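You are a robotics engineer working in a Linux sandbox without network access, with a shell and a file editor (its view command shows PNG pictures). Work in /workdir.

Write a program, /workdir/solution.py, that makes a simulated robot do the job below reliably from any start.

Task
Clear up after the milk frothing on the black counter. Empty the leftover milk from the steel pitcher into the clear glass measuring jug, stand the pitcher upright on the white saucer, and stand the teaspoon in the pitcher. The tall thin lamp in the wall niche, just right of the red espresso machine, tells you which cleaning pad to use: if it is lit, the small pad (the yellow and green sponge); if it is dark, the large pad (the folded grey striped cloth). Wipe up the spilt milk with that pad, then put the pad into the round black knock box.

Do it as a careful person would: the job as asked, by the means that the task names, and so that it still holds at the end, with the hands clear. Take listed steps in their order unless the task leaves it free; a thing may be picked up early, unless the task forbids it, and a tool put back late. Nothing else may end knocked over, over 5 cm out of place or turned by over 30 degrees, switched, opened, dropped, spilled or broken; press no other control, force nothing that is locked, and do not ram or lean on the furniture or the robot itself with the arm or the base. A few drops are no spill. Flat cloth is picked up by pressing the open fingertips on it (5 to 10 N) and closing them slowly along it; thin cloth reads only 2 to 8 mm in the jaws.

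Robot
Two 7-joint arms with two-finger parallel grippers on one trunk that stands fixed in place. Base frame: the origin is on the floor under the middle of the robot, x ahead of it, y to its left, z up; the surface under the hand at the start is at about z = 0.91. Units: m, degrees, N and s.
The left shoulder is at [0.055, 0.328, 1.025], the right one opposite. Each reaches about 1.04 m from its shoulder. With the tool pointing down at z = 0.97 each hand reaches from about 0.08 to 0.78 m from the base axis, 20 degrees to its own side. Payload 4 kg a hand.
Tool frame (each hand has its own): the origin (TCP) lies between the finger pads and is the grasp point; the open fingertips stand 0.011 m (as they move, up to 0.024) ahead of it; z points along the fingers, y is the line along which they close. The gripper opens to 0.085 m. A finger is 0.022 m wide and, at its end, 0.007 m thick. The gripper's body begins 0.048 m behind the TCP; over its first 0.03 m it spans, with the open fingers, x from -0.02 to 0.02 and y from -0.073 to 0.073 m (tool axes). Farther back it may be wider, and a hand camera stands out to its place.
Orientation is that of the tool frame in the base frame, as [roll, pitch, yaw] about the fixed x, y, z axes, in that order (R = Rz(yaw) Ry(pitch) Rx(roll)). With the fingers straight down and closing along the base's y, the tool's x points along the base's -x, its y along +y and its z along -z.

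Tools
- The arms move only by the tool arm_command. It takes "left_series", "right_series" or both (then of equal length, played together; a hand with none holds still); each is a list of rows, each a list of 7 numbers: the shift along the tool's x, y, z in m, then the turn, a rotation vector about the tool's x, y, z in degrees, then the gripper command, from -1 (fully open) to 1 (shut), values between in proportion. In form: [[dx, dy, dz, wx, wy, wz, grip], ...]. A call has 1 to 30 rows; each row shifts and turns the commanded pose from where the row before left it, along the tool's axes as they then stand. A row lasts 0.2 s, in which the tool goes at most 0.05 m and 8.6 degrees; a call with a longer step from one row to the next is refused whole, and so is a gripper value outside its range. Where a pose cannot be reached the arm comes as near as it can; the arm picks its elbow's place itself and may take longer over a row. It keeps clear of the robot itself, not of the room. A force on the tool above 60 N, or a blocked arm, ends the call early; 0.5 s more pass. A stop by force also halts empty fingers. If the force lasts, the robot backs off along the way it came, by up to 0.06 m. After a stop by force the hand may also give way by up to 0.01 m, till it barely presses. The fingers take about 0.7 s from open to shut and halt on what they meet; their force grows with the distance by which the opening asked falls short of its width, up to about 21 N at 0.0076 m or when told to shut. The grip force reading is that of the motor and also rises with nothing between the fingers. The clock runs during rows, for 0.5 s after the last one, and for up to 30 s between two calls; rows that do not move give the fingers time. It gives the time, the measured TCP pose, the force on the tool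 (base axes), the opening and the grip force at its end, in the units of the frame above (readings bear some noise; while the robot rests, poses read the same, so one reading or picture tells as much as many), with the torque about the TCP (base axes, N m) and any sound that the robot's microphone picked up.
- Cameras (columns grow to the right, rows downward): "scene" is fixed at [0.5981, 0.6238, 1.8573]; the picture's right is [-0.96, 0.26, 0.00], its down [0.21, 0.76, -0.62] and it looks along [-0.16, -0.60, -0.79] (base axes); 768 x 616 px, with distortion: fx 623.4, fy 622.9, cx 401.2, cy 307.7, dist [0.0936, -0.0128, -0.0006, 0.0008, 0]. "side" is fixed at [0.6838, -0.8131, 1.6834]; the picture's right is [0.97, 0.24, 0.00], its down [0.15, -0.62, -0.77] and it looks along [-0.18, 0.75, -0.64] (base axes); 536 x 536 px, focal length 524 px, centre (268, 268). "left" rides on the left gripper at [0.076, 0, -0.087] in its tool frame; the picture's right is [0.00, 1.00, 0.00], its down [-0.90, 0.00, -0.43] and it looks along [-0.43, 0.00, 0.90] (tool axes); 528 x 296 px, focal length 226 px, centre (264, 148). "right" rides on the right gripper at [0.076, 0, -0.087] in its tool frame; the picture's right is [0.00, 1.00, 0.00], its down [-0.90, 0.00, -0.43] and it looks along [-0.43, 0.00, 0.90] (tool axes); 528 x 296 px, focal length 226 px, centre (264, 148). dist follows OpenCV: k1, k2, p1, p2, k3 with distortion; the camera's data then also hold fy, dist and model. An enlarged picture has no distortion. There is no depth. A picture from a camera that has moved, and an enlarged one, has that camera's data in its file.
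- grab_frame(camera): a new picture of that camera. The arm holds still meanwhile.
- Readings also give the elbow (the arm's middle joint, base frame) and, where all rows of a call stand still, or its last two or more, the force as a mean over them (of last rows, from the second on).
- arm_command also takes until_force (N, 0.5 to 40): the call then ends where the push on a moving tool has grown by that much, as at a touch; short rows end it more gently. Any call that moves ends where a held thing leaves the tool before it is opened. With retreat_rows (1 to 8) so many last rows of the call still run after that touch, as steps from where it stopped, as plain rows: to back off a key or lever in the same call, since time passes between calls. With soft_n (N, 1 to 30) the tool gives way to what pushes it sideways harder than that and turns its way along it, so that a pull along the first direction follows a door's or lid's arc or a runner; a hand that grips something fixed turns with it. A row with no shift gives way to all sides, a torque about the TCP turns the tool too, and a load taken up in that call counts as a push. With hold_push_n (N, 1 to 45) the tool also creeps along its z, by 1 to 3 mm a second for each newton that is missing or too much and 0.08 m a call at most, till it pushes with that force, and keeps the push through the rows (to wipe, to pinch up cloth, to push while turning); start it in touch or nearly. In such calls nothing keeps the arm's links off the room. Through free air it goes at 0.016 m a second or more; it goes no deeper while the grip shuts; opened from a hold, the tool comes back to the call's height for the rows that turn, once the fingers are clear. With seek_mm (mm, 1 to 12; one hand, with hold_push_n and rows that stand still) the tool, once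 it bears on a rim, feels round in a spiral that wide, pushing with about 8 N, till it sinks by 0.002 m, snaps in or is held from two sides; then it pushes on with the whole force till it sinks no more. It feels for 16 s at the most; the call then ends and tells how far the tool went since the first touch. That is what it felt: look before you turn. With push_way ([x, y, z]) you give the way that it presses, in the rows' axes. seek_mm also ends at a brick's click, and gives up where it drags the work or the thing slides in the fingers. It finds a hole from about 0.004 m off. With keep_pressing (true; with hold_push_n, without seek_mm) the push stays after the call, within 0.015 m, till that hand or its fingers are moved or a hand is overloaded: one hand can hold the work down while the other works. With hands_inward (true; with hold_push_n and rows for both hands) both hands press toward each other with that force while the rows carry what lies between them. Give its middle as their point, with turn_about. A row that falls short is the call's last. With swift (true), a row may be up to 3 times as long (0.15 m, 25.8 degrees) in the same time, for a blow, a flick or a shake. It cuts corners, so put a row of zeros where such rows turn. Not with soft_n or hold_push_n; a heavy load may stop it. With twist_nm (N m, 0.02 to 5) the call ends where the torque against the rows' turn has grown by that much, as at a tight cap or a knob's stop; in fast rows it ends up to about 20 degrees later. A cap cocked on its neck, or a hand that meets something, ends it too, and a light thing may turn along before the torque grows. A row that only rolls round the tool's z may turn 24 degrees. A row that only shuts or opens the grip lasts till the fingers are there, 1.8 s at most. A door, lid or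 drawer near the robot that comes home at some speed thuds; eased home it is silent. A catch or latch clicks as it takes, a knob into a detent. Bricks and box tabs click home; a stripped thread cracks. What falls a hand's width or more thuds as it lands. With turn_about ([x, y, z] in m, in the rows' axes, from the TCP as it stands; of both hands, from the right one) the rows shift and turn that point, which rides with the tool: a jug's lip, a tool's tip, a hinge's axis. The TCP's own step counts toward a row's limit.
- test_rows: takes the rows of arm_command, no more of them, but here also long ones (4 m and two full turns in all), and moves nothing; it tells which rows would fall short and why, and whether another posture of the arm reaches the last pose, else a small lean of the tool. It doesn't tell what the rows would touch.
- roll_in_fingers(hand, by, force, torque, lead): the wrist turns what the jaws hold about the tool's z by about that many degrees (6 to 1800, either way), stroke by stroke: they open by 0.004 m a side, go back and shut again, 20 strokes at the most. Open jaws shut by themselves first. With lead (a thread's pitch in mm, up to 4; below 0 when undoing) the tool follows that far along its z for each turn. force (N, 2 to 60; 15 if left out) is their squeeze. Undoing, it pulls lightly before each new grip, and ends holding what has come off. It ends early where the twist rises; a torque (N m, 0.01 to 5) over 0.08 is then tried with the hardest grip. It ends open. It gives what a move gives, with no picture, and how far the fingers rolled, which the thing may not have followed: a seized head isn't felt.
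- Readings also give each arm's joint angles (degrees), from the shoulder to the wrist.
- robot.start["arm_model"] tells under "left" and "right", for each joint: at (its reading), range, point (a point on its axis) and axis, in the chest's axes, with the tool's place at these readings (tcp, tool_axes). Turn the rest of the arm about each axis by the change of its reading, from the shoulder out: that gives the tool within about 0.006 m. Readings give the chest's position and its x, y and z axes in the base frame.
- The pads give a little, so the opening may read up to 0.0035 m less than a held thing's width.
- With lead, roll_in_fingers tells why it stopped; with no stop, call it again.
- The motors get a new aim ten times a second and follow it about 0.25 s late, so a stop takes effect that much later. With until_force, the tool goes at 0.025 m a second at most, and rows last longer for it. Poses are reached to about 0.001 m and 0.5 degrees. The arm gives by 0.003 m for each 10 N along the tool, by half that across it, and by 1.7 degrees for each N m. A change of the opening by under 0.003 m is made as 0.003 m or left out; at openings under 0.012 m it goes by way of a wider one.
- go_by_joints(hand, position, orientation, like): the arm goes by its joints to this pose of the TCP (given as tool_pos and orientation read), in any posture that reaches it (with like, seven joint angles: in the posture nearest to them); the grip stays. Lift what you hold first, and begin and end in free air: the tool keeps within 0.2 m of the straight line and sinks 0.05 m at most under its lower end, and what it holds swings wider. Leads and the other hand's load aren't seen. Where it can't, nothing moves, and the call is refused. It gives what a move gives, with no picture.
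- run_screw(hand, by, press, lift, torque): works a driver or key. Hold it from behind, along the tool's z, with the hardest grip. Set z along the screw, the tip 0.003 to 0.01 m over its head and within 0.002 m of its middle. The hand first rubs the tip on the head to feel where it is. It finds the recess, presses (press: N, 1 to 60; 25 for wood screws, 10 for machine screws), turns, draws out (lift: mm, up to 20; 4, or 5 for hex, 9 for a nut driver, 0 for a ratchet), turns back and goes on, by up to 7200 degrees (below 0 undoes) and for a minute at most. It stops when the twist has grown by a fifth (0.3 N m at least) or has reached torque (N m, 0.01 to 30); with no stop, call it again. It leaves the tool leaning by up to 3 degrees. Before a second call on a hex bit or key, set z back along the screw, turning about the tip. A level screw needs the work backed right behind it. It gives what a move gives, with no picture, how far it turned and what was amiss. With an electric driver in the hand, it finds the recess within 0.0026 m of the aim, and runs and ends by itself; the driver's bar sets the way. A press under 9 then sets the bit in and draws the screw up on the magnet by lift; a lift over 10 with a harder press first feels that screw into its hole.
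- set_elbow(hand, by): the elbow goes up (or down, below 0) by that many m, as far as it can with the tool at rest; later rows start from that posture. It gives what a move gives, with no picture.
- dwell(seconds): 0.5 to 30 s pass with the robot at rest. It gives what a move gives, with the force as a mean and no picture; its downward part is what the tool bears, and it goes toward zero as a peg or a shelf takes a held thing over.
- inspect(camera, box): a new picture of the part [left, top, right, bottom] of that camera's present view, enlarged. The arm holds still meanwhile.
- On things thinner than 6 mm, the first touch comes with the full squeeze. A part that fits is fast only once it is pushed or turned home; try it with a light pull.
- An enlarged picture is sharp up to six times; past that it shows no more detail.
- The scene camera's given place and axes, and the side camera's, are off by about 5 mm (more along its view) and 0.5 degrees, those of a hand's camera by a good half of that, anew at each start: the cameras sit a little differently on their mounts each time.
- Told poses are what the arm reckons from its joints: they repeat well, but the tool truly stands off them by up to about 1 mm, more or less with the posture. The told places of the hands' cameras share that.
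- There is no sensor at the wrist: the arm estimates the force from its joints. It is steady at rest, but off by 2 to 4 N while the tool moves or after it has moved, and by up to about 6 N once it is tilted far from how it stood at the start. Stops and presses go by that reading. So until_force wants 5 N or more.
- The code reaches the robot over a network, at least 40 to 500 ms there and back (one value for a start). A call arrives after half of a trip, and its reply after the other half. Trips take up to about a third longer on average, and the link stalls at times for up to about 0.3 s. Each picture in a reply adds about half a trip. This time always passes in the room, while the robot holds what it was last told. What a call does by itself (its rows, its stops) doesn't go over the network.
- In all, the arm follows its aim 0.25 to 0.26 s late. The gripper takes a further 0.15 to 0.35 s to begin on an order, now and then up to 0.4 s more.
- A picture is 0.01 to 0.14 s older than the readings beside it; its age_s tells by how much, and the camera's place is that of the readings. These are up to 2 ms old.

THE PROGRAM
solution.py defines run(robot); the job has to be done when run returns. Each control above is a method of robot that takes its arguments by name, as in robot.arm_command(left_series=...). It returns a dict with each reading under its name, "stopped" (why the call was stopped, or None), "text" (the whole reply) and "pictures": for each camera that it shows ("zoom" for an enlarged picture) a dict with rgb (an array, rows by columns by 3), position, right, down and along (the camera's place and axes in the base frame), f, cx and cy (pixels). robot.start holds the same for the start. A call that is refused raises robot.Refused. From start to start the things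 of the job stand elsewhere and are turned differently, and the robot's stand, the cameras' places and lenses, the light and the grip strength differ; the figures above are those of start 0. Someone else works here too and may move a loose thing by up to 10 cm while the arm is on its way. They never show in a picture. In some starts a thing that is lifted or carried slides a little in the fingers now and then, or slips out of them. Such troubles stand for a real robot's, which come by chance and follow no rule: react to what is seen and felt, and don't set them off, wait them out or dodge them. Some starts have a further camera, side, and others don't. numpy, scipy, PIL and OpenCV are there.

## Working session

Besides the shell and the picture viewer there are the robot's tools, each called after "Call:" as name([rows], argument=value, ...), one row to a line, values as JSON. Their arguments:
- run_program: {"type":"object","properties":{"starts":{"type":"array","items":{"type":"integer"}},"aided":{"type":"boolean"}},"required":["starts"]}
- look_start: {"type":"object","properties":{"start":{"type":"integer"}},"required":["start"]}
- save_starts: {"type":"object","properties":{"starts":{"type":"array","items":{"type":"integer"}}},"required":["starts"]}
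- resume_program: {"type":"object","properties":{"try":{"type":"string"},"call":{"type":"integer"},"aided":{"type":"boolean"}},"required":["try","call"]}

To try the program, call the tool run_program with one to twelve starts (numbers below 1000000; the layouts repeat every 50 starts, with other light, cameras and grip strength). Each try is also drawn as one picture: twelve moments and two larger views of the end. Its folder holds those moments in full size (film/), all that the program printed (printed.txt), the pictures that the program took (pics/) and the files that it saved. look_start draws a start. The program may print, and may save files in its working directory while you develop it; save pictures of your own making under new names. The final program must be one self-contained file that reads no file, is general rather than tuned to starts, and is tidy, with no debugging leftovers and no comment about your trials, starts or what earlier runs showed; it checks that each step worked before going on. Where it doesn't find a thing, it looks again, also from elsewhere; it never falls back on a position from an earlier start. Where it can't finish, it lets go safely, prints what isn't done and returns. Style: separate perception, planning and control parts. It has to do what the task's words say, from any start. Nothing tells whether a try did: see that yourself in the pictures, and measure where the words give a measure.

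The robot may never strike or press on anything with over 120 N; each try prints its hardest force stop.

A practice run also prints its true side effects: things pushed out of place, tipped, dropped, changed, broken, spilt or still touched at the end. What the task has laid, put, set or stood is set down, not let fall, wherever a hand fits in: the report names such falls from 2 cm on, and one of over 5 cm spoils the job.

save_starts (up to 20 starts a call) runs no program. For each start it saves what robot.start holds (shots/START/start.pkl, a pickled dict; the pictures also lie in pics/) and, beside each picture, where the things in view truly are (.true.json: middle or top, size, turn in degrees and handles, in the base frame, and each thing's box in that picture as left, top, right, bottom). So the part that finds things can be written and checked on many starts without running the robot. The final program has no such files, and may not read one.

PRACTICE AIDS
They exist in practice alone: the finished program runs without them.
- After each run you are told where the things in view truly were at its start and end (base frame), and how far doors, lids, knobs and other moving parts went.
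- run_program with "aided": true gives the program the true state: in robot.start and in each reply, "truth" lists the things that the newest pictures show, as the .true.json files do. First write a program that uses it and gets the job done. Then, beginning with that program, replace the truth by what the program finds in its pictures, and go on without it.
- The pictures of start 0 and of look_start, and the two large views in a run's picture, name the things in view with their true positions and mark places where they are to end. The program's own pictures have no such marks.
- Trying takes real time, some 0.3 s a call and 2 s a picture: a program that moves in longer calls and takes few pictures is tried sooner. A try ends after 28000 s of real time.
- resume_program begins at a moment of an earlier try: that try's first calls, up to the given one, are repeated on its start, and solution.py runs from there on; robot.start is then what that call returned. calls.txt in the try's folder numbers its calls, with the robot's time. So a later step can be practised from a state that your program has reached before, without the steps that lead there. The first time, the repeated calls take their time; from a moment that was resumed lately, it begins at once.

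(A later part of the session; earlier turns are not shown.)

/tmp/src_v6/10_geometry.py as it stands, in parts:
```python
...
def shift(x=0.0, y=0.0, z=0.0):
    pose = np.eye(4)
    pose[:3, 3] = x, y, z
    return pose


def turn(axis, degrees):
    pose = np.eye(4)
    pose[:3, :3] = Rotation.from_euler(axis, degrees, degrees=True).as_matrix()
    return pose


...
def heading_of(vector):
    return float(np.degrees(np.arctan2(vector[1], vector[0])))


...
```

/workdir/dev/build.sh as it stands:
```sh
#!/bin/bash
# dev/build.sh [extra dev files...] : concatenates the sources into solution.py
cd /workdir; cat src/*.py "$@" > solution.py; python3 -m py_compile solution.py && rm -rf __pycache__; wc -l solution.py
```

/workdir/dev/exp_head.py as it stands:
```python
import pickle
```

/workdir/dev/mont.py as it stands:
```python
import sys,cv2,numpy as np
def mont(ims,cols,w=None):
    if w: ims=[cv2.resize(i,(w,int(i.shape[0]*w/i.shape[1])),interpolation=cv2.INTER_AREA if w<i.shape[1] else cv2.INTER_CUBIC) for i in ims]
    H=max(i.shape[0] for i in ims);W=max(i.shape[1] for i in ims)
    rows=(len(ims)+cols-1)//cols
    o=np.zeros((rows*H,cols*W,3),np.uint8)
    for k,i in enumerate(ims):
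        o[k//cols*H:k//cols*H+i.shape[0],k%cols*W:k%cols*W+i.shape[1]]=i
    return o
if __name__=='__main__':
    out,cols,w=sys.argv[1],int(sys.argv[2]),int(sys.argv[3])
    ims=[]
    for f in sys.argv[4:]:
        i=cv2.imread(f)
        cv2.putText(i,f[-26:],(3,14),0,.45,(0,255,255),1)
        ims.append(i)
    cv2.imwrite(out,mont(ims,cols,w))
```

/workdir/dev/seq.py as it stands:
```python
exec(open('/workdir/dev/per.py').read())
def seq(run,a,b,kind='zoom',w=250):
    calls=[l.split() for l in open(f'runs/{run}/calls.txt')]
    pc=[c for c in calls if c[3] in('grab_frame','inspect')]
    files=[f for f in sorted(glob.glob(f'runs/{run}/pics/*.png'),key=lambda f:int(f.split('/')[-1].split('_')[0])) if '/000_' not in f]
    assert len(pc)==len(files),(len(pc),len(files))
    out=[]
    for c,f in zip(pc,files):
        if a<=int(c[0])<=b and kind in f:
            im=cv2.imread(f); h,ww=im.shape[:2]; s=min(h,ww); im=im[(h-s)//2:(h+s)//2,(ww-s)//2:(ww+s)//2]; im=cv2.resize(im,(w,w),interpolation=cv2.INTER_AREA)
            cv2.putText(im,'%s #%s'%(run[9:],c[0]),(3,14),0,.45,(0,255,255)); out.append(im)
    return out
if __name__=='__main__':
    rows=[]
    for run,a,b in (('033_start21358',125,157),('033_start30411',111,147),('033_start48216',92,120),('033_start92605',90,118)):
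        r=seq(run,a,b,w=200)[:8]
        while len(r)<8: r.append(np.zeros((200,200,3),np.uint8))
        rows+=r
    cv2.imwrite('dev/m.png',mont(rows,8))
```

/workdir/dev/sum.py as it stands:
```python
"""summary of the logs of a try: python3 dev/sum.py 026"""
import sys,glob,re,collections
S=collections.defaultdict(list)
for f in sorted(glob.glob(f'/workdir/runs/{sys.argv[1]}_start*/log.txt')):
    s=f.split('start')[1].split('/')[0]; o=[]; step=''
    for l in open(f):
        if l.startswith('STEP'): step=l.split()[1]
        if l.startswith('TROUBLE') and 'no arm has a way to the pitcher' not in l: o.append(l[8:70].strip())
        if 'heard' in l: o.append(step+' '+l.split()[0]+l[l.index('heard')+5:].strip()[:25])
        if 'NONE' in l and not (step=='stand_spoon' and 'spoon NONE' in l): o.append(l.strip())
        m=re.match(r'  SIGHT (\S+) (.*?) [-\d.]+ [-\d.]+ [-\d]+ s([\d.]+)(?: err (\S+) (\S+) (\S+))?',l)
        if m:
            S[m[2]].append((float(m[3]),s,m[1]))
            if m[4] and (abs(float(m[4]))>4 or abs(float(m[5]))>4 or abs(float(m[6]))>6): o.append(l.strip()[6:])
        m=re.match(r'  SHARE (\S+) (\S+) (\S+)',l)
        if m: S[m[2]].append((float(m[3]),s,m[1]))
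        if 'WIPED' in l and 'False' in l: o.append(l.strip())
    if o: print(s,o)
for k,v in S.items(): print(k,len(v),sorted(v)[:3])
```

```bash
cd /workdir && dev/build.sh && python3 /tmp/gr.py | head -1; sed -i 's/0\[2-4\]\*_start/05*_start/; s/o 0\\.02\[4-7\]/o 0\\.02[0-3]/' /tmp/gr.py; python3 /tmp/gr.py; python3 dev/sum.py 051
```

```text
1910 solution.py
open dsc run arm ex e_along eyaw | cx c_along dyaw tilt
open dsc run arm ex e_along eyaw | cx c_along dyaw tilt
0.0056 10.0 051_start16 left 0.2 -1.4 0.0 -19.0 1.0 1.0 0
0.0056 10.0 051_start463592 left 1.9 1.1 -0.0 -17.0 3.0 -2.0 0
0.0057 10.0 051_start17 right 2.2 -0.1 0.0 -18.0 3.0 -2.0 0
0.0057 24.0 051_start22 right -2.3 -2.2 0.0 -19.0 2.0 0.0 0
0.0057 24.0 051_start33 right 1.8 -0.8 -0.0 -18.0 3.0 -2.0 0
0.0056 30.0 051_start57 right 1.6 1.5 -1.0 -18.0 5.0 -3.0 0
16 ['SIGHT #104-108 saucer NONE', '#225-229 knock box 0.586 0.408 177 s0.75 err -1 0 -15']
17 ['SIGHT #97-102 saucer NONE']
22 ['SIGHT #81-86 saucer NONE', 'SIGHT #137-142 pitcher NONE']
33 ['SIGHT #74-78 saucer NONE', 'stopped in row 5 (right hand): the held thing left the tool; t', 'SIGHT #166-171 pitcher NONE', 'WIPED #229 False', 'WIPED #237 False', 'milk is left on the counter']
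57 ['go_by_joints was refused: it found no way there; nothing moved', '#68-74 saucer 0.792 -0.443 0 s0.93 err -0 5 0', 'SIGHT #77-82 saucer NONE', 'SIGHT #136-141 pitcher NONE', 'SIGHT #216-220 knock box NONE']
jug 14 [(0.28, '22', '#53-58'), (0.32, '16', '#16-22'), (0.32, '22', '#45-51')]
pitcher 39 [(0.3, '17', '#157-162'), (0.36, '16', '#161-165'), (0.39, '463592', '#160-165')]
lightness 12 [(0.07, '463592', '#258'), (0.13, '33', '#296'), (0.25, '17', '#253')]
saucer 13 [(0.46, '463592', '#101-106'), (0.64, '16', '#114-120'), (0.66, '463592', '#112-118')]
spoon 15 [(0.59, '463592', '#127-133'), (0.59, '463592', '#136-142'), (0.61, '16', '#129-135')]
cloth 12 [(0.57, '22', '#165-170'), (0.6, '22', '#172-176'), (0.64, '463592', '#189-195')]
knock box 18 [(0.31, '57', '#208-213'), (0.35, '17', '#230-235'), (0.35, '22', '#207-212')]
```

```bash
cd /workdir && cmp solution.py /tmp/solution_051.py && echo plain && ls runs | grep -E "695657|673571|931841|825537|602468|884606|122260|557314|213938|431435|878439|449466"
```

```text
plain
```

Call:
run_program(starts=[695657,673571,931841,825537,602468,884606,122260,557314,213938,431435,878439,449466])

```text
start 695657: the program ran to its end; ended at 400 s after 260 calls; force stops 0; side effects: none; picture: runs/052_start695657/film.png
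truly, at the start (base frame, m): milk pitcher middle [0.474, -0.432, 0.958], turned 105.0 degrees; measuring jug middle [0.792, -0.213, 0.966], turned 100.0 degrees; saucer middle [0.792, -0.448, 0.919], turned 10.0 degrees; teaspoon middle [0.4, -0.175, 0.917], turned -164.0 degrees; sponge middle [0.41, 0.154, 0.926]; knock box middle [0.713, 0.505, 0.97], turned -59.0 degrees; bar cloth middle [0.479, 0.431, 0.913], its own corners [[0.427, 0.475, 0.911], [0.425, 0.469, 0.913], [0.426, 0.468, 0.914], [0.429, 0.472, 0.917]], 28% lying open
truly, at the end (base frame, m): milk pitcher middle [0.776, -0.452, 0.972], turned 16.0 degrees; measuring jug middle [0.792, -0.213, 0.966], turned 100.0 degrees; saucer middle [0.792, -0.448, 0.919], turned 10.0 degrees; teaspoon middle [0.806, -0.457, 0.994], turned 133.0 degrees; sponge middle [0.696, 0.529, 0.963]; knock box middle [0.71, 0.506, 0.97], turned -58.0 degrees; right steam knob middle [0.711, 0.638, 1.346], turned to -0.0 degrees (shut 0.0, open 120.0); bar cloth middle [0.479, 0.431, 0.913], its own corners [[0.427, 0.475, 0.911], [0.425, 0.469, 0.913], [0.426, 0.468, 0.914], [0.429, 0.472, 0.917]], 28% lying open; right steam arm middle [0.764, 0.583, 1.205], turned to 0.0 degrees (shut 0.0, open 100.0)
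truly, parts that move: right steam arm turns from 0 (shut) to 100 (open) degrees: 0 at the start, 0 to 0 on the way, 0 at the end; right steam knob turns from 0 (shut) to 120 (open) degrees: -0 at the start, -0 to -0 on the way, -0 at the end; wall television button slides from 0 (shut) to 2 (open) mm: -0 at the start, -0 to -0 on the way, -0 at the end
All done.

start 673571: the program ran to its end; ended at 509 s after 297 calls; force stops 0; side effects: none; picture: runs/052_start673571/film.png
truly, at the start (base frame, m): milk pitcher middle [0.499, -0.335, 0.958], turned -104.0 degrees; measuring jug middle [0.595, -0.043, 0.966], turned -85.0 degrees; saucer middle [0.745, -0.443, 0.919], turned 147.0 degrees; teaspoon middle [0.367, -0.235, 0.917], turned 133.0 degrees; sponge middle [0.41, 0.273, 0.926]; knock box middle [0.628, 0.473, 0.97], turned -75.0 degrees
truly, at the end (base frame, m): milk pitcher middle [0.748, -0.425, 0.972], turned -116.0 degrees; measuring jug middle [0.595, -0.043, 0.966], turned -85.0 degrees; saucer middle [0.745, -0.443, 0.919], turned 148.0 degrees; teaspoon middle [0.75, -0.456, 0.994], turned 121.0 degrees; sponge middle [0.622, 0.496, 0.964]; knock box middle [0.628, 0.473, 0.97], turned -75.0 degrees; right steam knob middle [0.661, 0.638, 1.346], turned to -0.0 degrees (shut 0.0, open 120.0); right steam arm middle [0.714, 0.583, 1.205], turned to 0.0 degrees (shut 0.0, open 100.0); wall television button middle [0.757, -0.549, 1.431], slid to -0.0 (shut 0.0, open 0.002); bar cloth middle [0.429, 0.431, 0.913], its own corners [[0.377, 0.475, 0.911], [0.375, 0.469, 0.913], [0.376, 0.468, 0.914], [0.379, 0.472, 0.917]], 28% lying open
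truly, parts that move: right steam arm turns from 0 (shut) to 100 (open) degrees: 0 at the start, 0 to 0 on the way, 0 at the end; right steam knob turns from 0 (shut) to 120 (open) degrees: -0 at the start, -0 to -0 on the way, -0 at the end; wall television button slides from 0 (shut) to 2 (open) mm: -0 at the start, -0 to -0 on the way, -0 at the end; right flush button slides from 0 (shut) to 2 (open) mm: -0 at the start, -0 to -0 on the way, -0 at the end
stand_spoon: the spoon is not in the fingers
stand_spoon: stopped in row 7 (right hand): the held thing left the tool; the commanded pose is now the measured one
All done.

start 931841: the program ran to its end; ended at 361 s after 263 calls; force stops 0; side effects: none; picture: runs/052_start931841/film.png
truly, at the start (base frame, m): milk pitcher middle [0.686, -0.299, 0.958], turned 150.0 degrees; measuring jug middle [0.738, 0.113, 0.966], turned -97.0 degrees; saucer middle [0.709, -0.517, 0.919], turned -162.0 degrees; teaspoon middle [0.368, -0.296, 0.917], turned -94.0 degrees; sponge middle [0.609, 0.273, 0.926]; knock box middle [0.786, 0.328, 0.97], turned 54.0 degrees; bar cloth middle [0.479, 0.431, 0.913], its own corners [[0.427, 0.475, 0.911], [0.425, 0.469, 0.913], [0.426, 0.468, 0.914], [0.429, 0.472, 0.917]], 28% lying open
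truly, at the end (base frame, m): milk pitcher middle [0.69, -0.522, 0.973], turned 17.0 degrees; measuring jug middle [0.738, 0.113, 0.966], turned -97.0 degrees; saucer middle [0.709, -0.517, 0.919], turned -162.0 degrees; teaspoon middle [0.716, -0.505, 0.994], turned -133.0 degrees; sponge middle [0.763, 0.297, 0.963]; knock box middle [0.784, 0.327, 0.97], turned 54.0 degrees; right steam knob middle [0.711, 0.638, 1.346], turned to -0.0 degrees (shut 0.0, open 120.0); bar cloth middle [0.479, 0.431, 0.913], its own corners [[0.427, 0.475, 0.911], [0.425, 0.469, 0.913], [0.426, 0.468, 0.914], [0.429, 0.472, 0.917]], 28% lying open; right steam arm middle [0.764, 0.583, 1.205], turned to 0.0 degrees (shut 0.0, open 100.0)
truly, parts that move: right steam arm turns from 0 (shut) to 100 (open) degrees: 0 at the start, 0 to 0 on the way, 0 at the end; right steam knob turns from 0 (shut) to 120 (open) degrees: -0 at the start, -0 to -0 on the way, -0 at the end; wall television button slides from 0 (shut) to 2 (open) mm: -0 at the start, -0 to -0 on the way, -0 at the end
stand_spoon: the spoon is not in the fingers
All done.

start 825537: the program ran to its end; ended at 302 s after 229 calls; force stops 0; side effects: none; picture: runs/052_start825537/film.png
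truly, at the start (base frame, m): milk pitcher middle [0.382, -0.159, 0.958], turned -160.0 degrees; measuring jug middle [0.737, -0.077, 0.966], turned -34.0 degrees; saucer middle [0.776, -0.349, 0.919], turned 39.0 degrees; teaspoon middle [0.375, 0.062, 0.917], turned -105.0 degrees; sponge middle [0.648, 0.068, 0.926]; knock box middle [0.761, 0.342, 0.97], turned -51.0 degrees
truly, at the end (base frame, m): milk pitcher middle [0.761, -0.359, 0.972], turned 31.0 degrees; measuring jug middle [0.737, -0.077, 0.966], turned -34.0 degrees; saucer middle [0.776, -0.349, 0.919], turned 39.0 degrees; teaspoon middle [0.784, -0.337, 0.994], turned -116.0 degrees; sponge middle [0.775, 0.323, 0.963]; knock box middle [0.761, 0.342, 0.97], turned -51.0 degrees; right steam knob middle [0.711, 0.638, 1.346], turned to -0.0 degrees (shut 0.0, open 120.0); bar cloth middle [0.479, 0.431, 0.913], its own corners [[0.427, 0.475, 0.911], [0.425, 0.469, 0.913], [0.426, 0.468, 0.914], [0.429, 0.472, 0.917]], 28% lying open; right steam arm middle [0.764, 0.583, 1.205], turned to 0.0 degrees (shut 0.0, open 100.0)
truly, parts that move: right steam arm turns from 0 (shut) to 100 (open) degrees: 0 at the start, 0 to 0 on the way, 0 at the end; right steam knob turns from 0 (shut) to 120 (open) degrees: -0 at the start, -0 to -0 on the way, -0 at the end; wall television button slides from 0 (shut) to 2 (open) mm: -0 at the start, -0 to -0 on the way, -0 at the end
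All done.

start 602468: the program ran to its end; ended at 315 s after 224 calls; force stops 0; side effects: none; picture: runs/052_start602468/film.png
truly, at the start (base frame, m): milk pitcher middle [0.428, -0.415, 0.958], turned -156.0 degrees; measuring jug middle [0.74, -0.076, 0.966], turned -162.0 degrees; saucer middle [0.677, -0.552, 0.919], turned -121.0 degrees; teaspoon middle [0.379, -0.132, 0.917], turned -142.0 degrees; sponge middle [0.394, 0.252, 0.926]; knock box middle [0.706, 0.264, 0.97], turned 36.0 degrees; bar cloth middle [0.429, 0.381, 0.913], its own corners [[0.377, 0.425, 0.911], [0.375, 0.419, 0.913], [0.376, 0.418, 0.914], [0.379, 0.422, 0.917]], 28% lying open; right steam arm middle [0.714, 0.533, 1.205], turned to 0.0 degrees (shut 0.0, open 100.0); right steam knob middle [0.661, 0.588, 1.346], turned to -0.0 degrees (shut 0.0, open 120.0)
truly, at the end (base frame, m): milk pitcher middle [0.694, -0.547, 0.972], turned -165.0 degrees; measuring jug middle [0.74, -0.076, 0.966], turned -162.0 degrees; saucer middle [0.677, -0.552, 0.919], turned -121.0 degrees; teaspoon middle [0.689, -0.561, 0.993], turned 140.0 degrees; sponge middle [0.725, 0.279, 0.963]; knock box middle [0.706, 0.264, 0.97], turned 36.0 degrees; right steam knob middle [0.661, 0.588, 1.346], turned to -0.0 degrees (shut 0.0, open 120.0); right steam arm middle [0.714, 0.533, 1.205], turned to 0.0 degrees (shut 0.0, open 100.0); bar cloth middle [0.429, 0.381, 0.913], its own corners [[0.377, 0.425, 0.911], [0.375, 0.419, 0.913], [0.376, 0.418, 0.914], [0.379, 0.422, 0.917]], 28% lying open; wall television button middle [0.757, -0.599, 1.431], slid to -0.0 (shut 0.0, open 0.002)
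truly, parts that move: right steam arm turns from 0 (shut) to 100 (open) degrees: 0 at the start, 0 to 0 on the way, 0 at the end; right steam knob turns from 0 (shut) to 120 (open) degrees: -0 at the start, -0 to -0 on the way, -0 at the end; wall television button slides from 0 (shut) to 2 (open) mm: -0 at the start, -0 to -0 on the way, -0 at the end
All done.

start 884606: the program ran to its end; ended at 294 s after 229 calls; force stops 0; side effects: none; picture: runs/052_start884606/film.png
truly, at the start (base frame, m): milk pitcher middle [0.597, -0.428, 0.958], turned -8.0 degrees; measuring jug middle [0.725, 0.058, 0.966], turned -133.0 degrees; saucer middle [0.674, -0.268, 0.919], turned 170.0 degrees; teaspoon middle [0.413, -0.128, 0.917], turned -13.0 degrees; sponge middle [0.336, 0.111, 0.926]; knock box middle [0.747, 0.377, 0.97], turned -170.0 degrees
truly, at the end (base frame, m): milk pitcher middle [0.657, -0.267, 0.972], turned 1.0 degrees; measuring jug middle [0.725, 0.058, 0.966], turned -133.0 degrees; saucer middle [0.674, -0.268, 0.919], turned 170.0 degrees; teaspoon middle [0.678, -0.252, 0.994], turned -96.0 degrees; sponge middle [0.715, 0.371, 0.963]; knock box middle [0.746, 0.375, 0.97], turned -170.0 degrees; right steam knob middle [0.661, 0.638, 1.346], turned to -0.0 degrees (shut 0.0, open 120.0); right steam arm middle [0.714, 0.583, 1.205], turned to 0.0 degrees (shut 0.0, open 100.0); bar cloth middle [0.429, 0.431, 0.913], its own corners [[0.377, 0.475, 0.911], [0.375, 0.469, 0.913], [0.376, 0.468, 0.914], [0.379, 0.472, 0.917]], 28% lying open
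truly, parts that move: right steam arm turns from 0 (shut) to 100 (open) degrees: 0 at the start, 0 to 0 on the way, 0 at the end; right steam knob turns from 0 (shut) to 120 (open) degrees: -0 at the start, -0 to -0 on the way, -0 at the end
All done.

start 122260: the program ran to its end; ended at 364 s after 259 calls; force stops 0; side effects: none; picture: runs/052_start122260/film.png
truly, at the start (base frame, m): milk pitcher middle [0.559, -0.491, 0.958], turned -176.0 degrees; measuring jug middle [0.632, -0.064, 0.966], turned -3.0 degrees; saucer middle [0.743, -0.456, 0.919], turned 48.0 degrees; teaspoon middle [0.625, -0.186, 0.917], turned -156.0 degrees; sponge middle [0.333, 0.183, 0.926]; knock box middle [0.615, 0.199, 0.97], turned 172.0 degrees; bar cloth middle [0.429, 0.381, 0.913], its own corners [[0.377, 0.425, 0.911], [0.375, 0.419, 0.913], [0.376, 0.418, 0.914], [0.379, 0.422, 0.917]], 28% lying open; right steam arm middle [0.714, 0.533, 1.205], turned to 0.0 degrees (shut 0.0, open 100.0)
truly, at the end (base frame, m): milk pitcher middle [0.759, -0.449, 0.972], turned -146.0 degrees; measuring jug middle [0.632, -0.064, 0.966], turned -3.0 degrees; saucer middle [0.743, -0.456, 0.919], turned 47.0 degrees; teaspoon middle [0.758, -0.454, 0.993], turned -163.0 degrees; sponge middle [0.64, 0.196, 0.963]; knock box middle [0.615, 0.199, 0.97], turned 172.0 degrees; right steam arm middle [0.714, 0.533, 1.205], turned to 0.0 degrees (shut 0.0, open 100.0); bar cloth middle [0.429, 0.381, 0.913], its own corners [[0.377, 0.425, 0.911], [0.375, 0.419, 0.913], [0.376, 0.418, 0.914], [0.379, 0.422, 0.917]], 28% lying open; wall television button middle [0.757, -0.599, 1.431], slid to -0.0 (shut 0.0, open 0.002)
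truly, parts that move: right steam arm turns from 0 (shut) to 100 (open) degrees: 0 at the start, 0 to 0 on the way, 0 at the end; right steam knob turns from 0 (shut) to 120 (open) degrees: -0 at the start, -0 to -0 on the way, -0 at the end; wall television button slides from 0 (shut) to 2 (open) mm: -0 at the start, -0 to -0 on the way, -0 at the end
All done.

start 557314: the program ran to its end; ended at 370 s after 258 calls; force stops 0; side effects: none; picture: runs/052_start557314/film.png
truly, at the start (base frame, m): milk pitcher middle [0.646, -0.127, 0.958], turned -1.0 degrees; measuring jug middle [0.778, 0.031, 0.966], turned -28.0 degrees; saucer middle [0.592, -0.417, 0.919], turned 72.0 degrees; teaspoon middle [0.619, -0.219, 0.917], turned -169.0 degrees; sponge middle [0.386, 0.105, 0.926]; knock box middle [0.784, 0.442, 0.97], turned -40.0 degrees
truly, at the end (base frame, m): milk pitcher middle [0.6, -0.406, 0.972], turned -145.0 degrees; measuring jug middle [0.778, 0.031, 0.966], turned -28.0 degrees; saucer middle [0.592, -0.417, 0.919], turned 72.0 degrees; teaspoon middle [0.596, -0.432, 0.995], turned 122.0 degrees; sponge middle [0.804, 0.426, 0.963]; knock box middle [0.784, 0.442, 0.97], turned -40.0 degrees; right steam knob middle [0.711, 0.638, 1.346], turned to -0.0 degrees (shut 0.0, open 120.0); bar cloth middle [0.479, 0.431, 0.913], its own corners [[0.427, 0.475, 0.911], [0.425, 0.469, 0.913], [0.426, 0.468, 0.914], [0.429, 0.472, 0.917]], 28% lying open; right steam arm middle [0.764, 0.583, 1.205], turned to 0.0 degrees (shut 0.0, open 100.0)
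truly, parts that move: right steam arm turns from 0 (shut) to 100 (open) degrees: 0 at the start, 0 to 0 on the way, 0 at the end; right steam knob turns from 0 (shut) to 120 (open) degrees: -0 at the start, -0 to -0 on the way, -0 at the end; wall television button slides from 0 (shut) to 2 (open) mm: -0 at the start, -0 to -0 on the way, -0 at the end; right flush button slides from 0 (shut) to 2 (open) mm: -0 at the start, -0 to -0 on the way, -0 at the end
All done.

start 213938: the program ran to its end; ended at 450 s after 276 calls; force stops 0; side effects: none; picture: runs/052_start213938/film.png
truly, at the start (base frame, m): milk pitcher middle [0.403, -0.489, 0.958], turned 51.0 degrees; measuring jug middle [0.73, 0.109, 0.966], turned -114.0 degrees; saucer middle [0.693, -0.54, 0.919], turned 33.0 degrees; teaspoon middle [0.386, -0.233, 0.917], turned 124.0 degrees; sponge middle [0.42, 0.174, 0.926]; knock box middle [0.611, 0.439, 0.97], turned -141.0 degrees; bar cloth middle [0.429, 0.381, 0.913], its own corners [[0.377, 0.425, 0.911], [0.375, 0.419, 0.913], [0.376, 0.418, 0.914], [0.379, 0.422, 0.917]], 28% lying open; right steam arm middle [0.714, 0.533, 1.205], turned to 0.0 degrees (shut 0.0, open 100.0); right steam knob middle [0.661, 0.588, 1.346], turned to -0.0 degrees (shut 0.0, open 120.0)
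truly, at the end (base frame, m): milk pitcher middle [0.678, -0.55, 0.972], turned 30.0 degrees; measuring jug middle [0.73, 0.109, 0.966], turned -114.0 degrees; saucer middle [0.693, -0.54, 0.919], turned 33.0 degrees; teaspoon middle [0.694, -0.557, 0.994], turned 98.0 degrees; sponge middle [0.583, 0.417, 0.963]; knock box middle [0.61, 0.438, 0.97], turned -141.0 degrees; right steam knob middle [0.661, 0.588, 1.346], turned to -0.0 degrees (shut 0.0, open 120.0); right steam arm middle [0.714, 0.533, 1.205], turned to 0.0 degrees (shut 0.0, open 100.0); bar cloth middle [0.429, 0.381, 0.913], its own corners [[0.377, 0.425, 0.911], [0.375, 0.419, 0.913], [0.376, 0.418, 0.914], [0.379, 0.422, 0.917]], 28% lying open; wall television button middle [0.757, -0.599, 1.431], slid to -0.0 (shut 0.0, open 0.002)
truly, parts that move: right steam arm turns from 0 (shut) to 100 (open) degrees: 0 at the start, 0 to 0 on the way, 0 at the end; right steam knob turns from 0 (shut) to 120 (open) degrees: -0 at the start, -0 to -0 on the way, -0 at the end; wall television button slides from 0 (shut) to 2 (open) mm: -0 at the start, -0 to -0 on the way, -0 at the end; right flush button slides from 0 (shut) to 2 (open) mm: -0 at the start, -0 to -0 on the way, -0 at the end
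stand_spoon: the spoon is not in the fingers
All done.

start 431435: the program ran to its end; ended at 428 s after 229 calls; force stops 0; side effects: none; picture: runs/052_start431435/film.png
truly, at the start (base frame, m): milk pitcher middle [0.541, -0.103, 0.958], turned -85.0 degrees; measuring jug middle [0.752, -0.04, 0.966], turned -114.0 degrees; saucer middle [0.702, -0.489, 0.919], turned -6.0 degrees; teaspoon middle [0.404, -0.149, 0.917], turned 49.0 degrees; sponge middle [0.683, 0.151, 0.926]; knock box middle [0.735, 0.404, 0.97], turned 175.0 degrees
truly, at the end (base frame, m): milk pitcher middle [0.719, -0.481, 0.972], turned -150.0 degrees; measuring jug middle [0.752, -0.04, 0.966], turned -114.0 degrees; saucer middle [0.702, -0.489, 0.919], turned -6.0 degrees; teaspoon middle [0.708, -0.506, 0.994], turned 102.0 degrees; sponge middle [0.699, 0.407, 0.963]; knock box middle [0.735, 0.404, 0.97], turned 175.0 degrees; right steam knob middle [0.711, 0.588, 1.346], turned to -0.0 degrees (shut 0.0, open 120.0); right steam arm middle [0.764, 0.533, 1.205], turned to 0.0 degrees (shut 0.0, open 100.0); bar cloth middle [0.479, 0.381, 0.913], its own corners [[0.427, 0.425, 0.911], [0.425, 0.419, 0.913], [0.426, 0.418, 0.914], [0.429, 0.422, 0.917]], 28% lying open
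truly, parts that move: right steam arm turns from 0 (shut) to 100 (open) degrees: 0 at the start, 0 to 0 on the way, 0 at the end; right steam knob turns from 0 (shut) to 120 (open) degrees: -0 at the start, -0 to -0 on the way, -0 at the end; wall television button slides from 0 (shut) to 2 (open) mm: -0 at the start, -0 to -0 on the way, -0 at the end
All done.

start 878439: the program ran to its end; ended at 371 s after 229 calls; force stops 0; side effects: none; picture: runs/052_start878439/film.png
truly, at the start (base frame, m): milk pitcher middle [0.492, -0.238, 0.958], turned 83.0 degrees; measuring jug middle [0.653, -0.07, 0.966], turned -11.0 degrees; saucer middle [0.644, -0.338, 0.919], turned 160.0 degrees; teaspoon middle [0.311, -0.195, 0.917], turned -157.0 degrees; sponge middle [0.314, 0.335, 0.926]; knock box middle [0.608, 0.433, 0.97], turned 44.0 degrees
truly, at the end (base frame, m): milk pitcher middle [0.627, -0.352, 0.973], turned -8.0 degrees; measuring jug middle [0.653, -0.07, 0.966], turned -10.0 degrees; saucer middle [0.644, -0.338, 0.919], turned 161.0 degrees; teaspoon middle [0.653, -0.357, 0.992], turned 114.0 degrees; sponge middle [0.625, 0.453, 0.963]; knock box middle [0.608, 0.433, 0.97], turned 44.0 degrees; wall television button middle [0.707, -0.499, 1.431], slid to -0.0 (shut 0.0, open 0.002); right steam knob middle [0.611, 0.688, 1.346], turned to -0.0 degrees (shut 0.0, open 120.0); right steam arm middle [0.664, 0.633, 1.205], turned to 0.0 degrees (shut 0.0, open 100.0); bar cloth middle [0.379, 0.481, 0.913], its own corners [[0.327, 0.525, 0.911], [0.325, 0.519, 0.913], [0.326, 0.518, 0.914], [0.329, 0.522, 0.917]], 28% lying open
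truly, parts that move: right steam arm turns from 0 (shut) to 100 (open) degrees: 0 at the start, 0 to 0 on the way, 0 at the end; right steam knob turns from 0 (shut) to 120 (open) degrees: -0 at the start, -0 to -0 on the way, -0 at the end; wall television button slides from 0 (shut) to 2 (open) mm: -0 at the start, -0 to -0 on the way, -0 at the end
All done.

start 449466: the program ran to its end; ended at 447 s after 253 calls; force stops 0; side effects: none; picture: runs/052_start449466/film.png
truly, at the start (base frame, m): milk pitcher middle [0.403, -0.314, 0.958], turned -51.0 degrees; measuring jug middle [0.66, -0.08, 0.966], turned 153.0 degrees; saucer middle [0.572, -0.469, 0.919], turned -19.0 degrees; teaspoon middle [0.342, -0.106, 0.917], turned -164.0 degrees; sponge middle [0.54, 0.126, 0.926]; knock box middle [0.587, 0.408, 0.97], turned -78.0 degrees; bar cloth middle [0.379, 0.431, 0.913], its own corners [[0.327, 0.475, 0.911], [0.325, 0.469, 0.913], [0.326, 0.468, 0.914], [0.329, 0.472, 0.917]], 28% lying open; right steam arm middle [0.664, 0.583, 1.205], turned to 0.0 degrees (shut 0.0, open 100.0); right steam knob middle [0.611, 0.638, 1.346], turned to -0.0 degrees (shut 0.0, open 120.0)
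truly, at the end (base frame, m): milk pitcher middle [0.583, -0.454, 0.972], turned -143.0 degrees; measuring jug middle [0.66, -0.08, 0.966], turned 153.0 degrees; saucer middle [0.572, -0.469, 0.919], turned -20.0 degrees; teaspoon middle [0.575, -0.481, 0.994], turned 100.0 degrees; sponge middle [0.585, 0.432, 0.963]; knock box middle [0.587, 0.408, 0.97], turned -78.0 degrees; right steam knob middle [0.611, 0.638, 1.346], turned to -0.0 degrees (shut 0.0, open 120.0); right steam arm middle [0.664, 0.583, 1.205], turned to 0.0 degrees (shut 0.0, open 100.0); wall television button middle [0.707, -0.549, 1.431], slid to -0.0 (shut 0.0, open 0.002); bar cloth middle [0.379, 0.431, 0.913], its own corners [[0.327, 0.475, 0.911], [0.325, 0.469, 0.913], [0.326, 0.468, 0.914], [0.329, 0.472, 0.917]], 28% lying open
truly, parts that move: right steam arm turns from 0 (shut) to 100 (open) degrees: 0 at the start, 0 to 0 on the way, 0 at the end; right steam knob turns from 0 (shut) to 120 (open) degrees: -0 at the start, -0 to -0 on the way, -0 at the end; wall television button slides from 0 (shut) to 2 (open) mm: -0 at the start, -0 to -0 on the way, -0 at the end
All done.
```

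```bash
cd /workdir && cmp solution.py /tmp/solution_051.py && cmp solution.py runs/052_start878439/solution.py && echo "solution.py is the tested file"; python3 - <<'E'
import numpy as np
D={695657:(.776,-.452,16,.792,-.448),673571:(.748,-.425,-116,.745,-.443),931841:(.69,-.522,17,.709,-.517),825537:(.761,-.359,31,.776,-.349),602468:(.694,-.547,-165,.677,-.552),884606:(.657,-.267,1,.674,-.268),122260:(.759,-.449,-146,.743,-.456),557314:(.6,-.406,-145,.592,-.417),213938:(.678,-.55,30,.693,-.54),431435:(.719,-.481,-150,.702,-.489),878439:(.627,-.352,-8,.644,-.338),449466:(.583,-.454,-143,.572,-.469)}
for s,(x,y,a,u,v) in D.items():
    a=np.radians(a); print(s,'pitcher axis off the saucer middle: %.0f mm'%(1000*np.hypot(x+.0165*np.cos(a)-u,y+.0165*np.sin(a)-v)))
E
python3 dev/final_check.py 052; grep -n "def is_near" -A4 src/*.py; grep -n "SAUCER_WELL =" src/*.py
```

```text
solution.py is the tested file
695657 pitcher axis off the saucer middle: 1 mm
673571 pitcher axis off the saucer middle: 5 mm
931841 pitcher axis off the saucer middle: 3 mm
825537 pitcher axis off the saucer middle: 2 mm
602468 pitcher axis off the saucer middle: 1 mm
884606 pitcher axis off the saucer middle: 1 mm
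122260 pitcher axis off the saucer middle: 3 mm
557314 pitcher axis off the saucer middle: 6 mm
213938 pitcher axis off the saucer middle: 2 mm
431435 pitcher axis off the saucer middle: 3 mm
878439 pitcher axis off the saucer middle: 16 mm
449466 pitcher axis off the saucer middle: 6 mm
src/25_finding.py:87:    def is_near(self, other):
src/25_finding.py-88-        return other is not None and distance(self.place, other.place) < 0.012
src/25_finding.py-89-
src/25_finding.py-90-    def agrees_with(self, other, look):
src/25_finding.py-91-        turned = look.period and abs(wrapped((self.yaw - other.yaw) * 360 / look.period)) * look.period / 360
src/00_head.py:40:SAUCER_WELL = 0.013                             # how high the saucer holds the pitcher
```

View /workdir/dev/m.png

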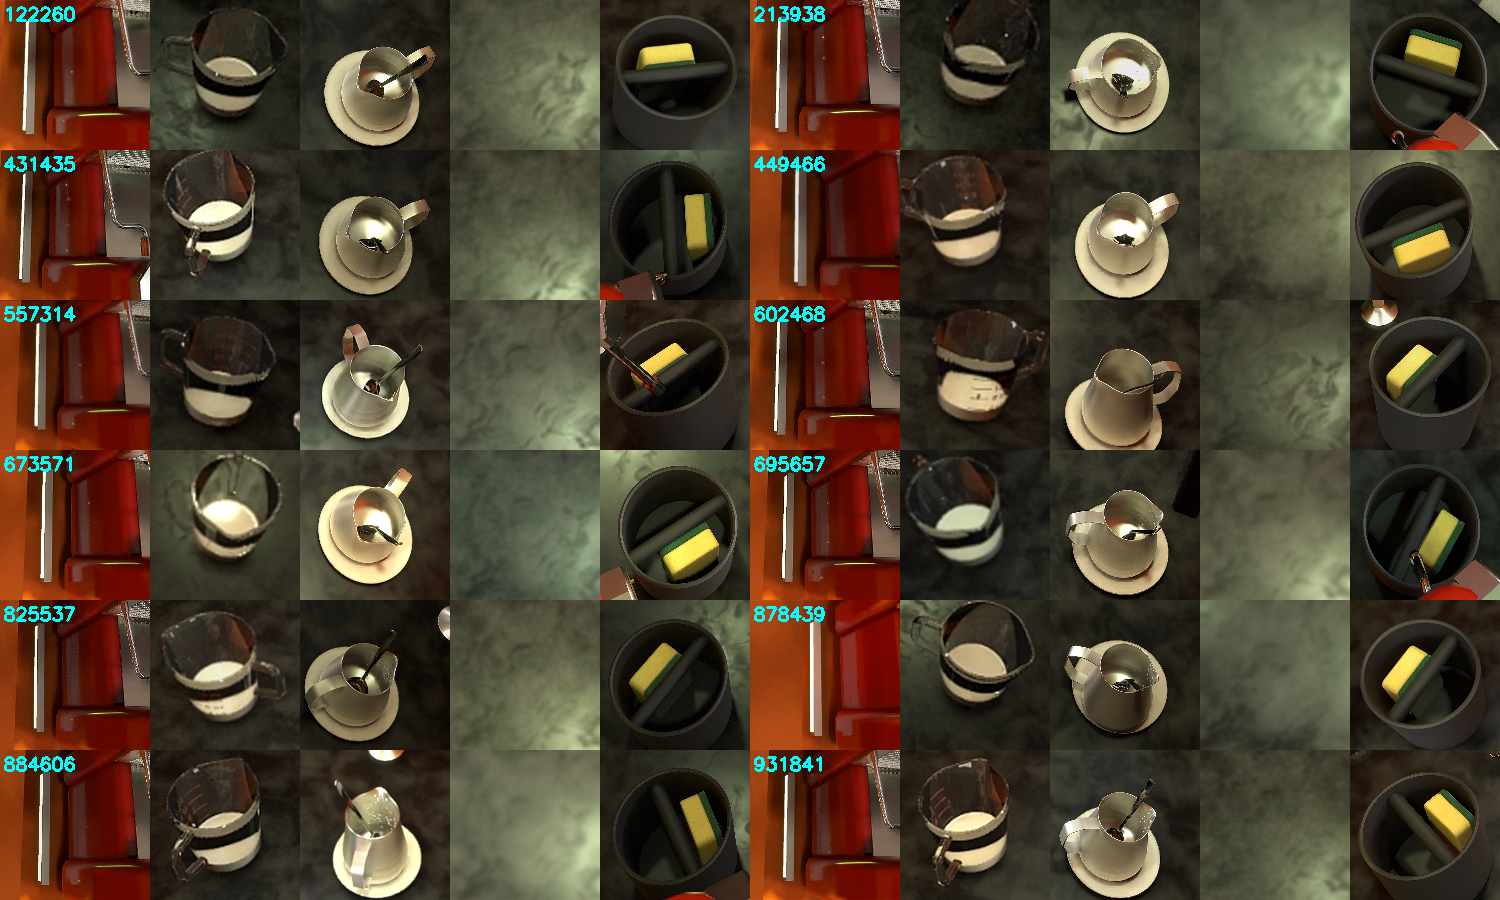

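View /workdir/runs/052_start878439/film.png

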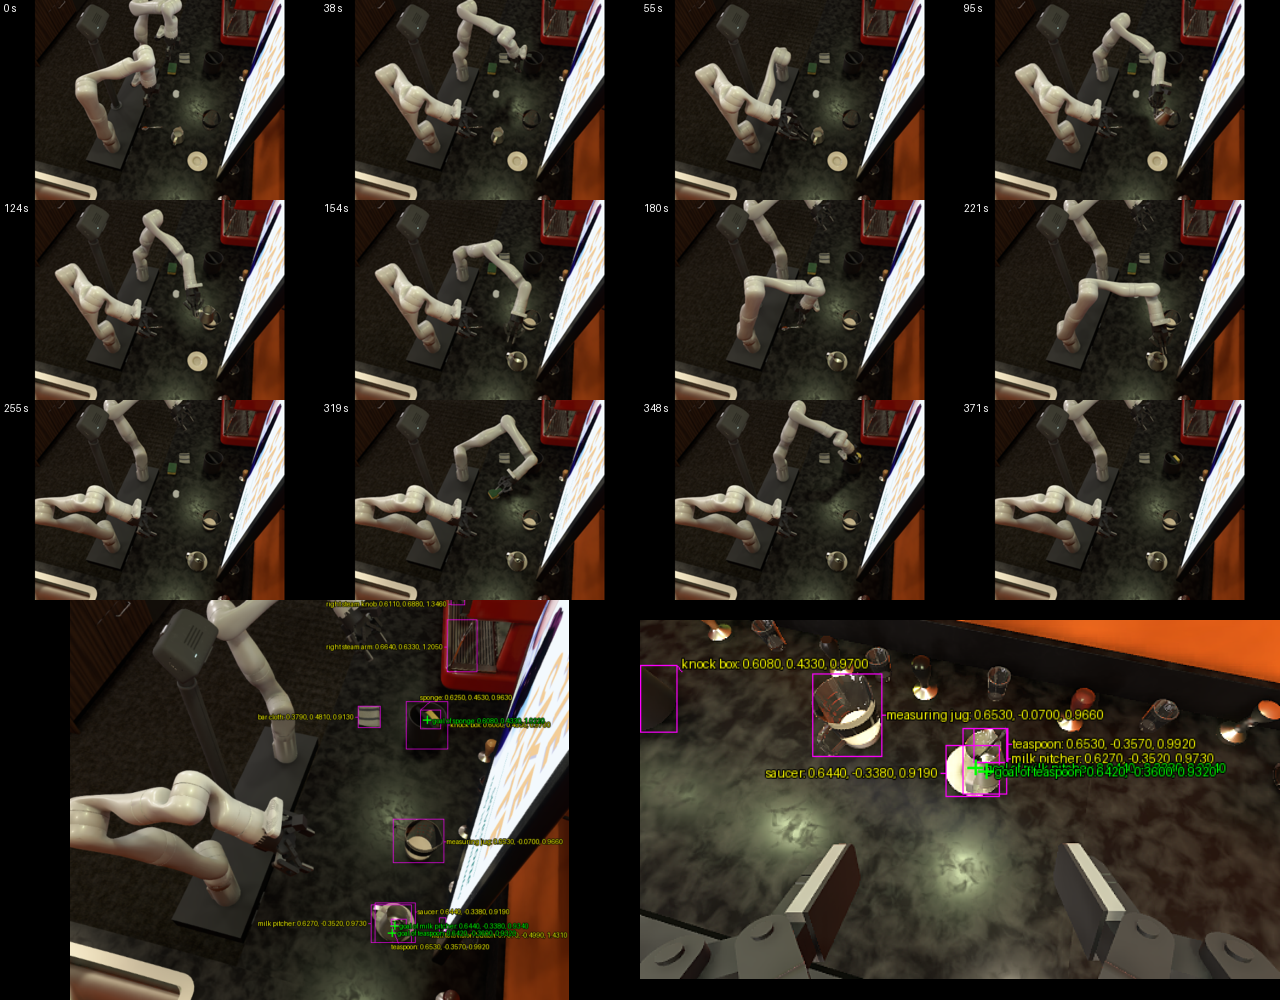

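```bash
cd /workdir && grep -v "grab_frame\|inspect" runs/052_start878439/calls.txt | sed -n 1,50p | tr '\n' ';'; echo; tail -2 runs/052_start878439/calls.txt
cat > /tmp/look878.py <<'E'
exec(open('/workdir/dev/per.py').read())
exec(open('/workdir/dev/seq.py').read().split("if __name__")[0].split('\n',1)[1])
r=seq('052_start878439',16,112,w=250)[:24]
while len(r)%6: r.append(np.zeros((250,250,3),np.uint8))
cv2.imwrite('dev/m.png',mont(r,6))
E
python3 /tmp/look878.py
```

```text
1 2.9 s go_by_joints;4 6.7 s go_by_joints;5 9.6 s go_by_joints;6 13.3 s go_by_joints;7 16.9 s go_by_joints;16 37.9 s go_by_joints;17 42.9 s go_by_joints;25 51.9 s arm_command;26 54.2 s arm_command;33 62.1 s arm_command;34 65.0 s arm_command;35 68.2 s arm_command;36 70.8 s arm_command;37 75.0 s go_by_joints;38 78.4 s go_by_joints;39 81.5 s go_by_joints;40 84.5 s go_by_joints;48 94.5 s arm_command;55 107.2 s arm_command;56 112.8 s arm_command;57 115.6 s dwell;58 119.8 s arm_command;59 123.8 s arm_command;67 129.3 s go_by_joints;68 131.7 s go_by_joints;75 141.5 s arm_command;76 144.2 s arm_command;83 151.5 s arm_command;84 153.9 s arm_command;85 156.5 s go_by_joints;86 159.1 s go_by_joints;87 161.2 s arm_command;102 179.7 s go_by_joints;110 190.3 s arm_command;111 192.2 s arm_command;119 202.0 s arm_command;120 204.2 s arm_command;121 206.0 s arm_command;122 207.4 s arm_command;123 210.0 s arm_command;124 212.7 s arm_command;125 215.9 s go_by_joints;126 219.5 s go_by_joints;134 227.1 s arm_command;135 233.9 s arm_command;142 241.5 s arm_command;143 243.5 s arm_command;144 247.4 s go_by_joints;145 251.3 s go_by_joints;146 253.7 s arm_command;
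228 370.5 s inspect
229 370.9 s inspect
```

View /workdir/dev/m.png

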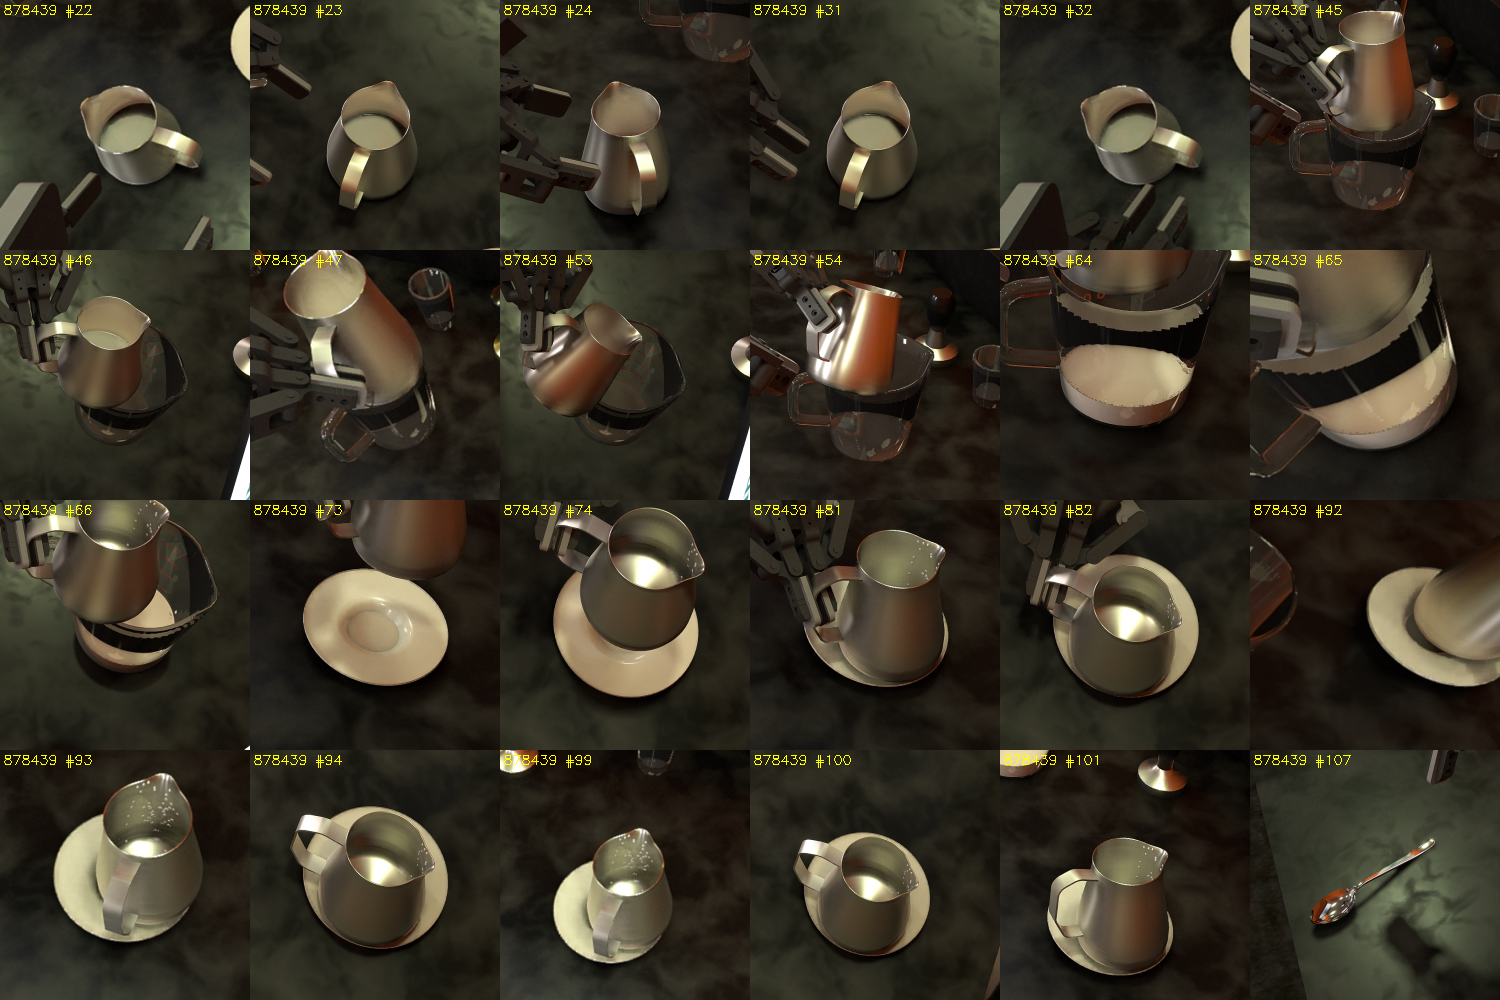

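```bash
cd /workdir && cat > /tmp/probe.py <<'E'


def run(robot):
    s = robot.start
    r = robot.grab_frame(camera='scene')
    pose = shift(*s['left_tool_pos']); pose[:3, :3] = Rotation.from_euler('xyz', s['left_orientation'], degrees=True).as_matrix()
    for t in r.get('truth') or []:
        if t['name'] == 'milk pitcher':
            P = shift(*t['centre']) @ turn('z', t['yaw']); g = np.linalg.inv(P) @ pose
            print('o', s['left_opening'], s['left_grasp_force'], t['centre'], 'yaw', t['yaw'], 'tilt', t['tilt'], 'tool in pitcher', g[:3, 3].round(4), 'hd', round(heading_of(g[:2, 2]), 1), 'dsc', round(-np.degrees(np.arcsin(g[2, 2]))))
E
dev/build.sh /tmp/probe.py
```

```text
1920 solution.py
```

Call:
resume_program(try="052_start878439", call=35, aided=true)

```text
start 878439: the program ran to its end; ended at 69 s after 1 calls; force stops 0; side effects: pitcher is still touched; sponge was laid on the spill, not wiped over it; picture: runs/053_start878439/film.png
truly, at the start (base frame, m): milk pitcher middle [0.492, -0.238, 0.958], turned 83.0 degrees; measuring jug middle [0.653, -0.07, 0.966], turned -11.0 degrees; saucer middle [0.644, -0.338, 0.919], turned 160.0 degrees; teaspoon middle [0.311, -0.195, 0.917], turned -157.0 degrees; sponge middle [0.314, 0.335, 0.926]; knock box middle [0.608, 0.433, 0.97], turned 44.0 degrees
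truly, at the end (base frame, m): milk pitcher middle [0.497, -0.24, 0.958], turned 86.0 degrees; measuring jug middle [0.653, -0.07, 0.966], turned -11.0 degrees; saucer middle [0.644, -0.338, 0.919], turned 160.0 degrees; teaspoon middle [0.311, -0.195, 0.917], turned -157.0 degrees; sponge middle [0.314, 0.335, 0.926]; knock box middle [0.608, 0.433, 0.97], turned 44.0 degrees; tamper middle [0.815, -0.179, 0.958], turned -90.0 degrees; wall television button middle [0.707, -0.499, 1.431], slid to -0.0 (shut 0.0, open 0.002); tasting glass middle [0.852, -0.341, 0.94], turned -90.0 degrees; tamper middle [0.818, -0.518, 0.958], turned -90.0 degrees; tasting glass middle [0.836, -0.066, 0.94], turned -90.0 degrees
truly, parts that move: right steam arm turns from 0 (shut) to 100 (open) degrees: 0 at the start, 0 to 0 on the way, 0 at the end; right steam knob turns from 0 (shut) to 120 (open) degrees: -0 at the start, -0 to -0 on the way, -0 at the end; wall television button slides from 0 (shut) to 2 (open) mm: -0 at the start, -0 to -0 on the way, -0 at the end
o 0.0056 20.2 [0.497, -0.24, 0.958] yaw 86.0 tilt 0 tool in pitcher [-0.0519  0.0031  0.022 ] hd -95.5 dsc 30
```

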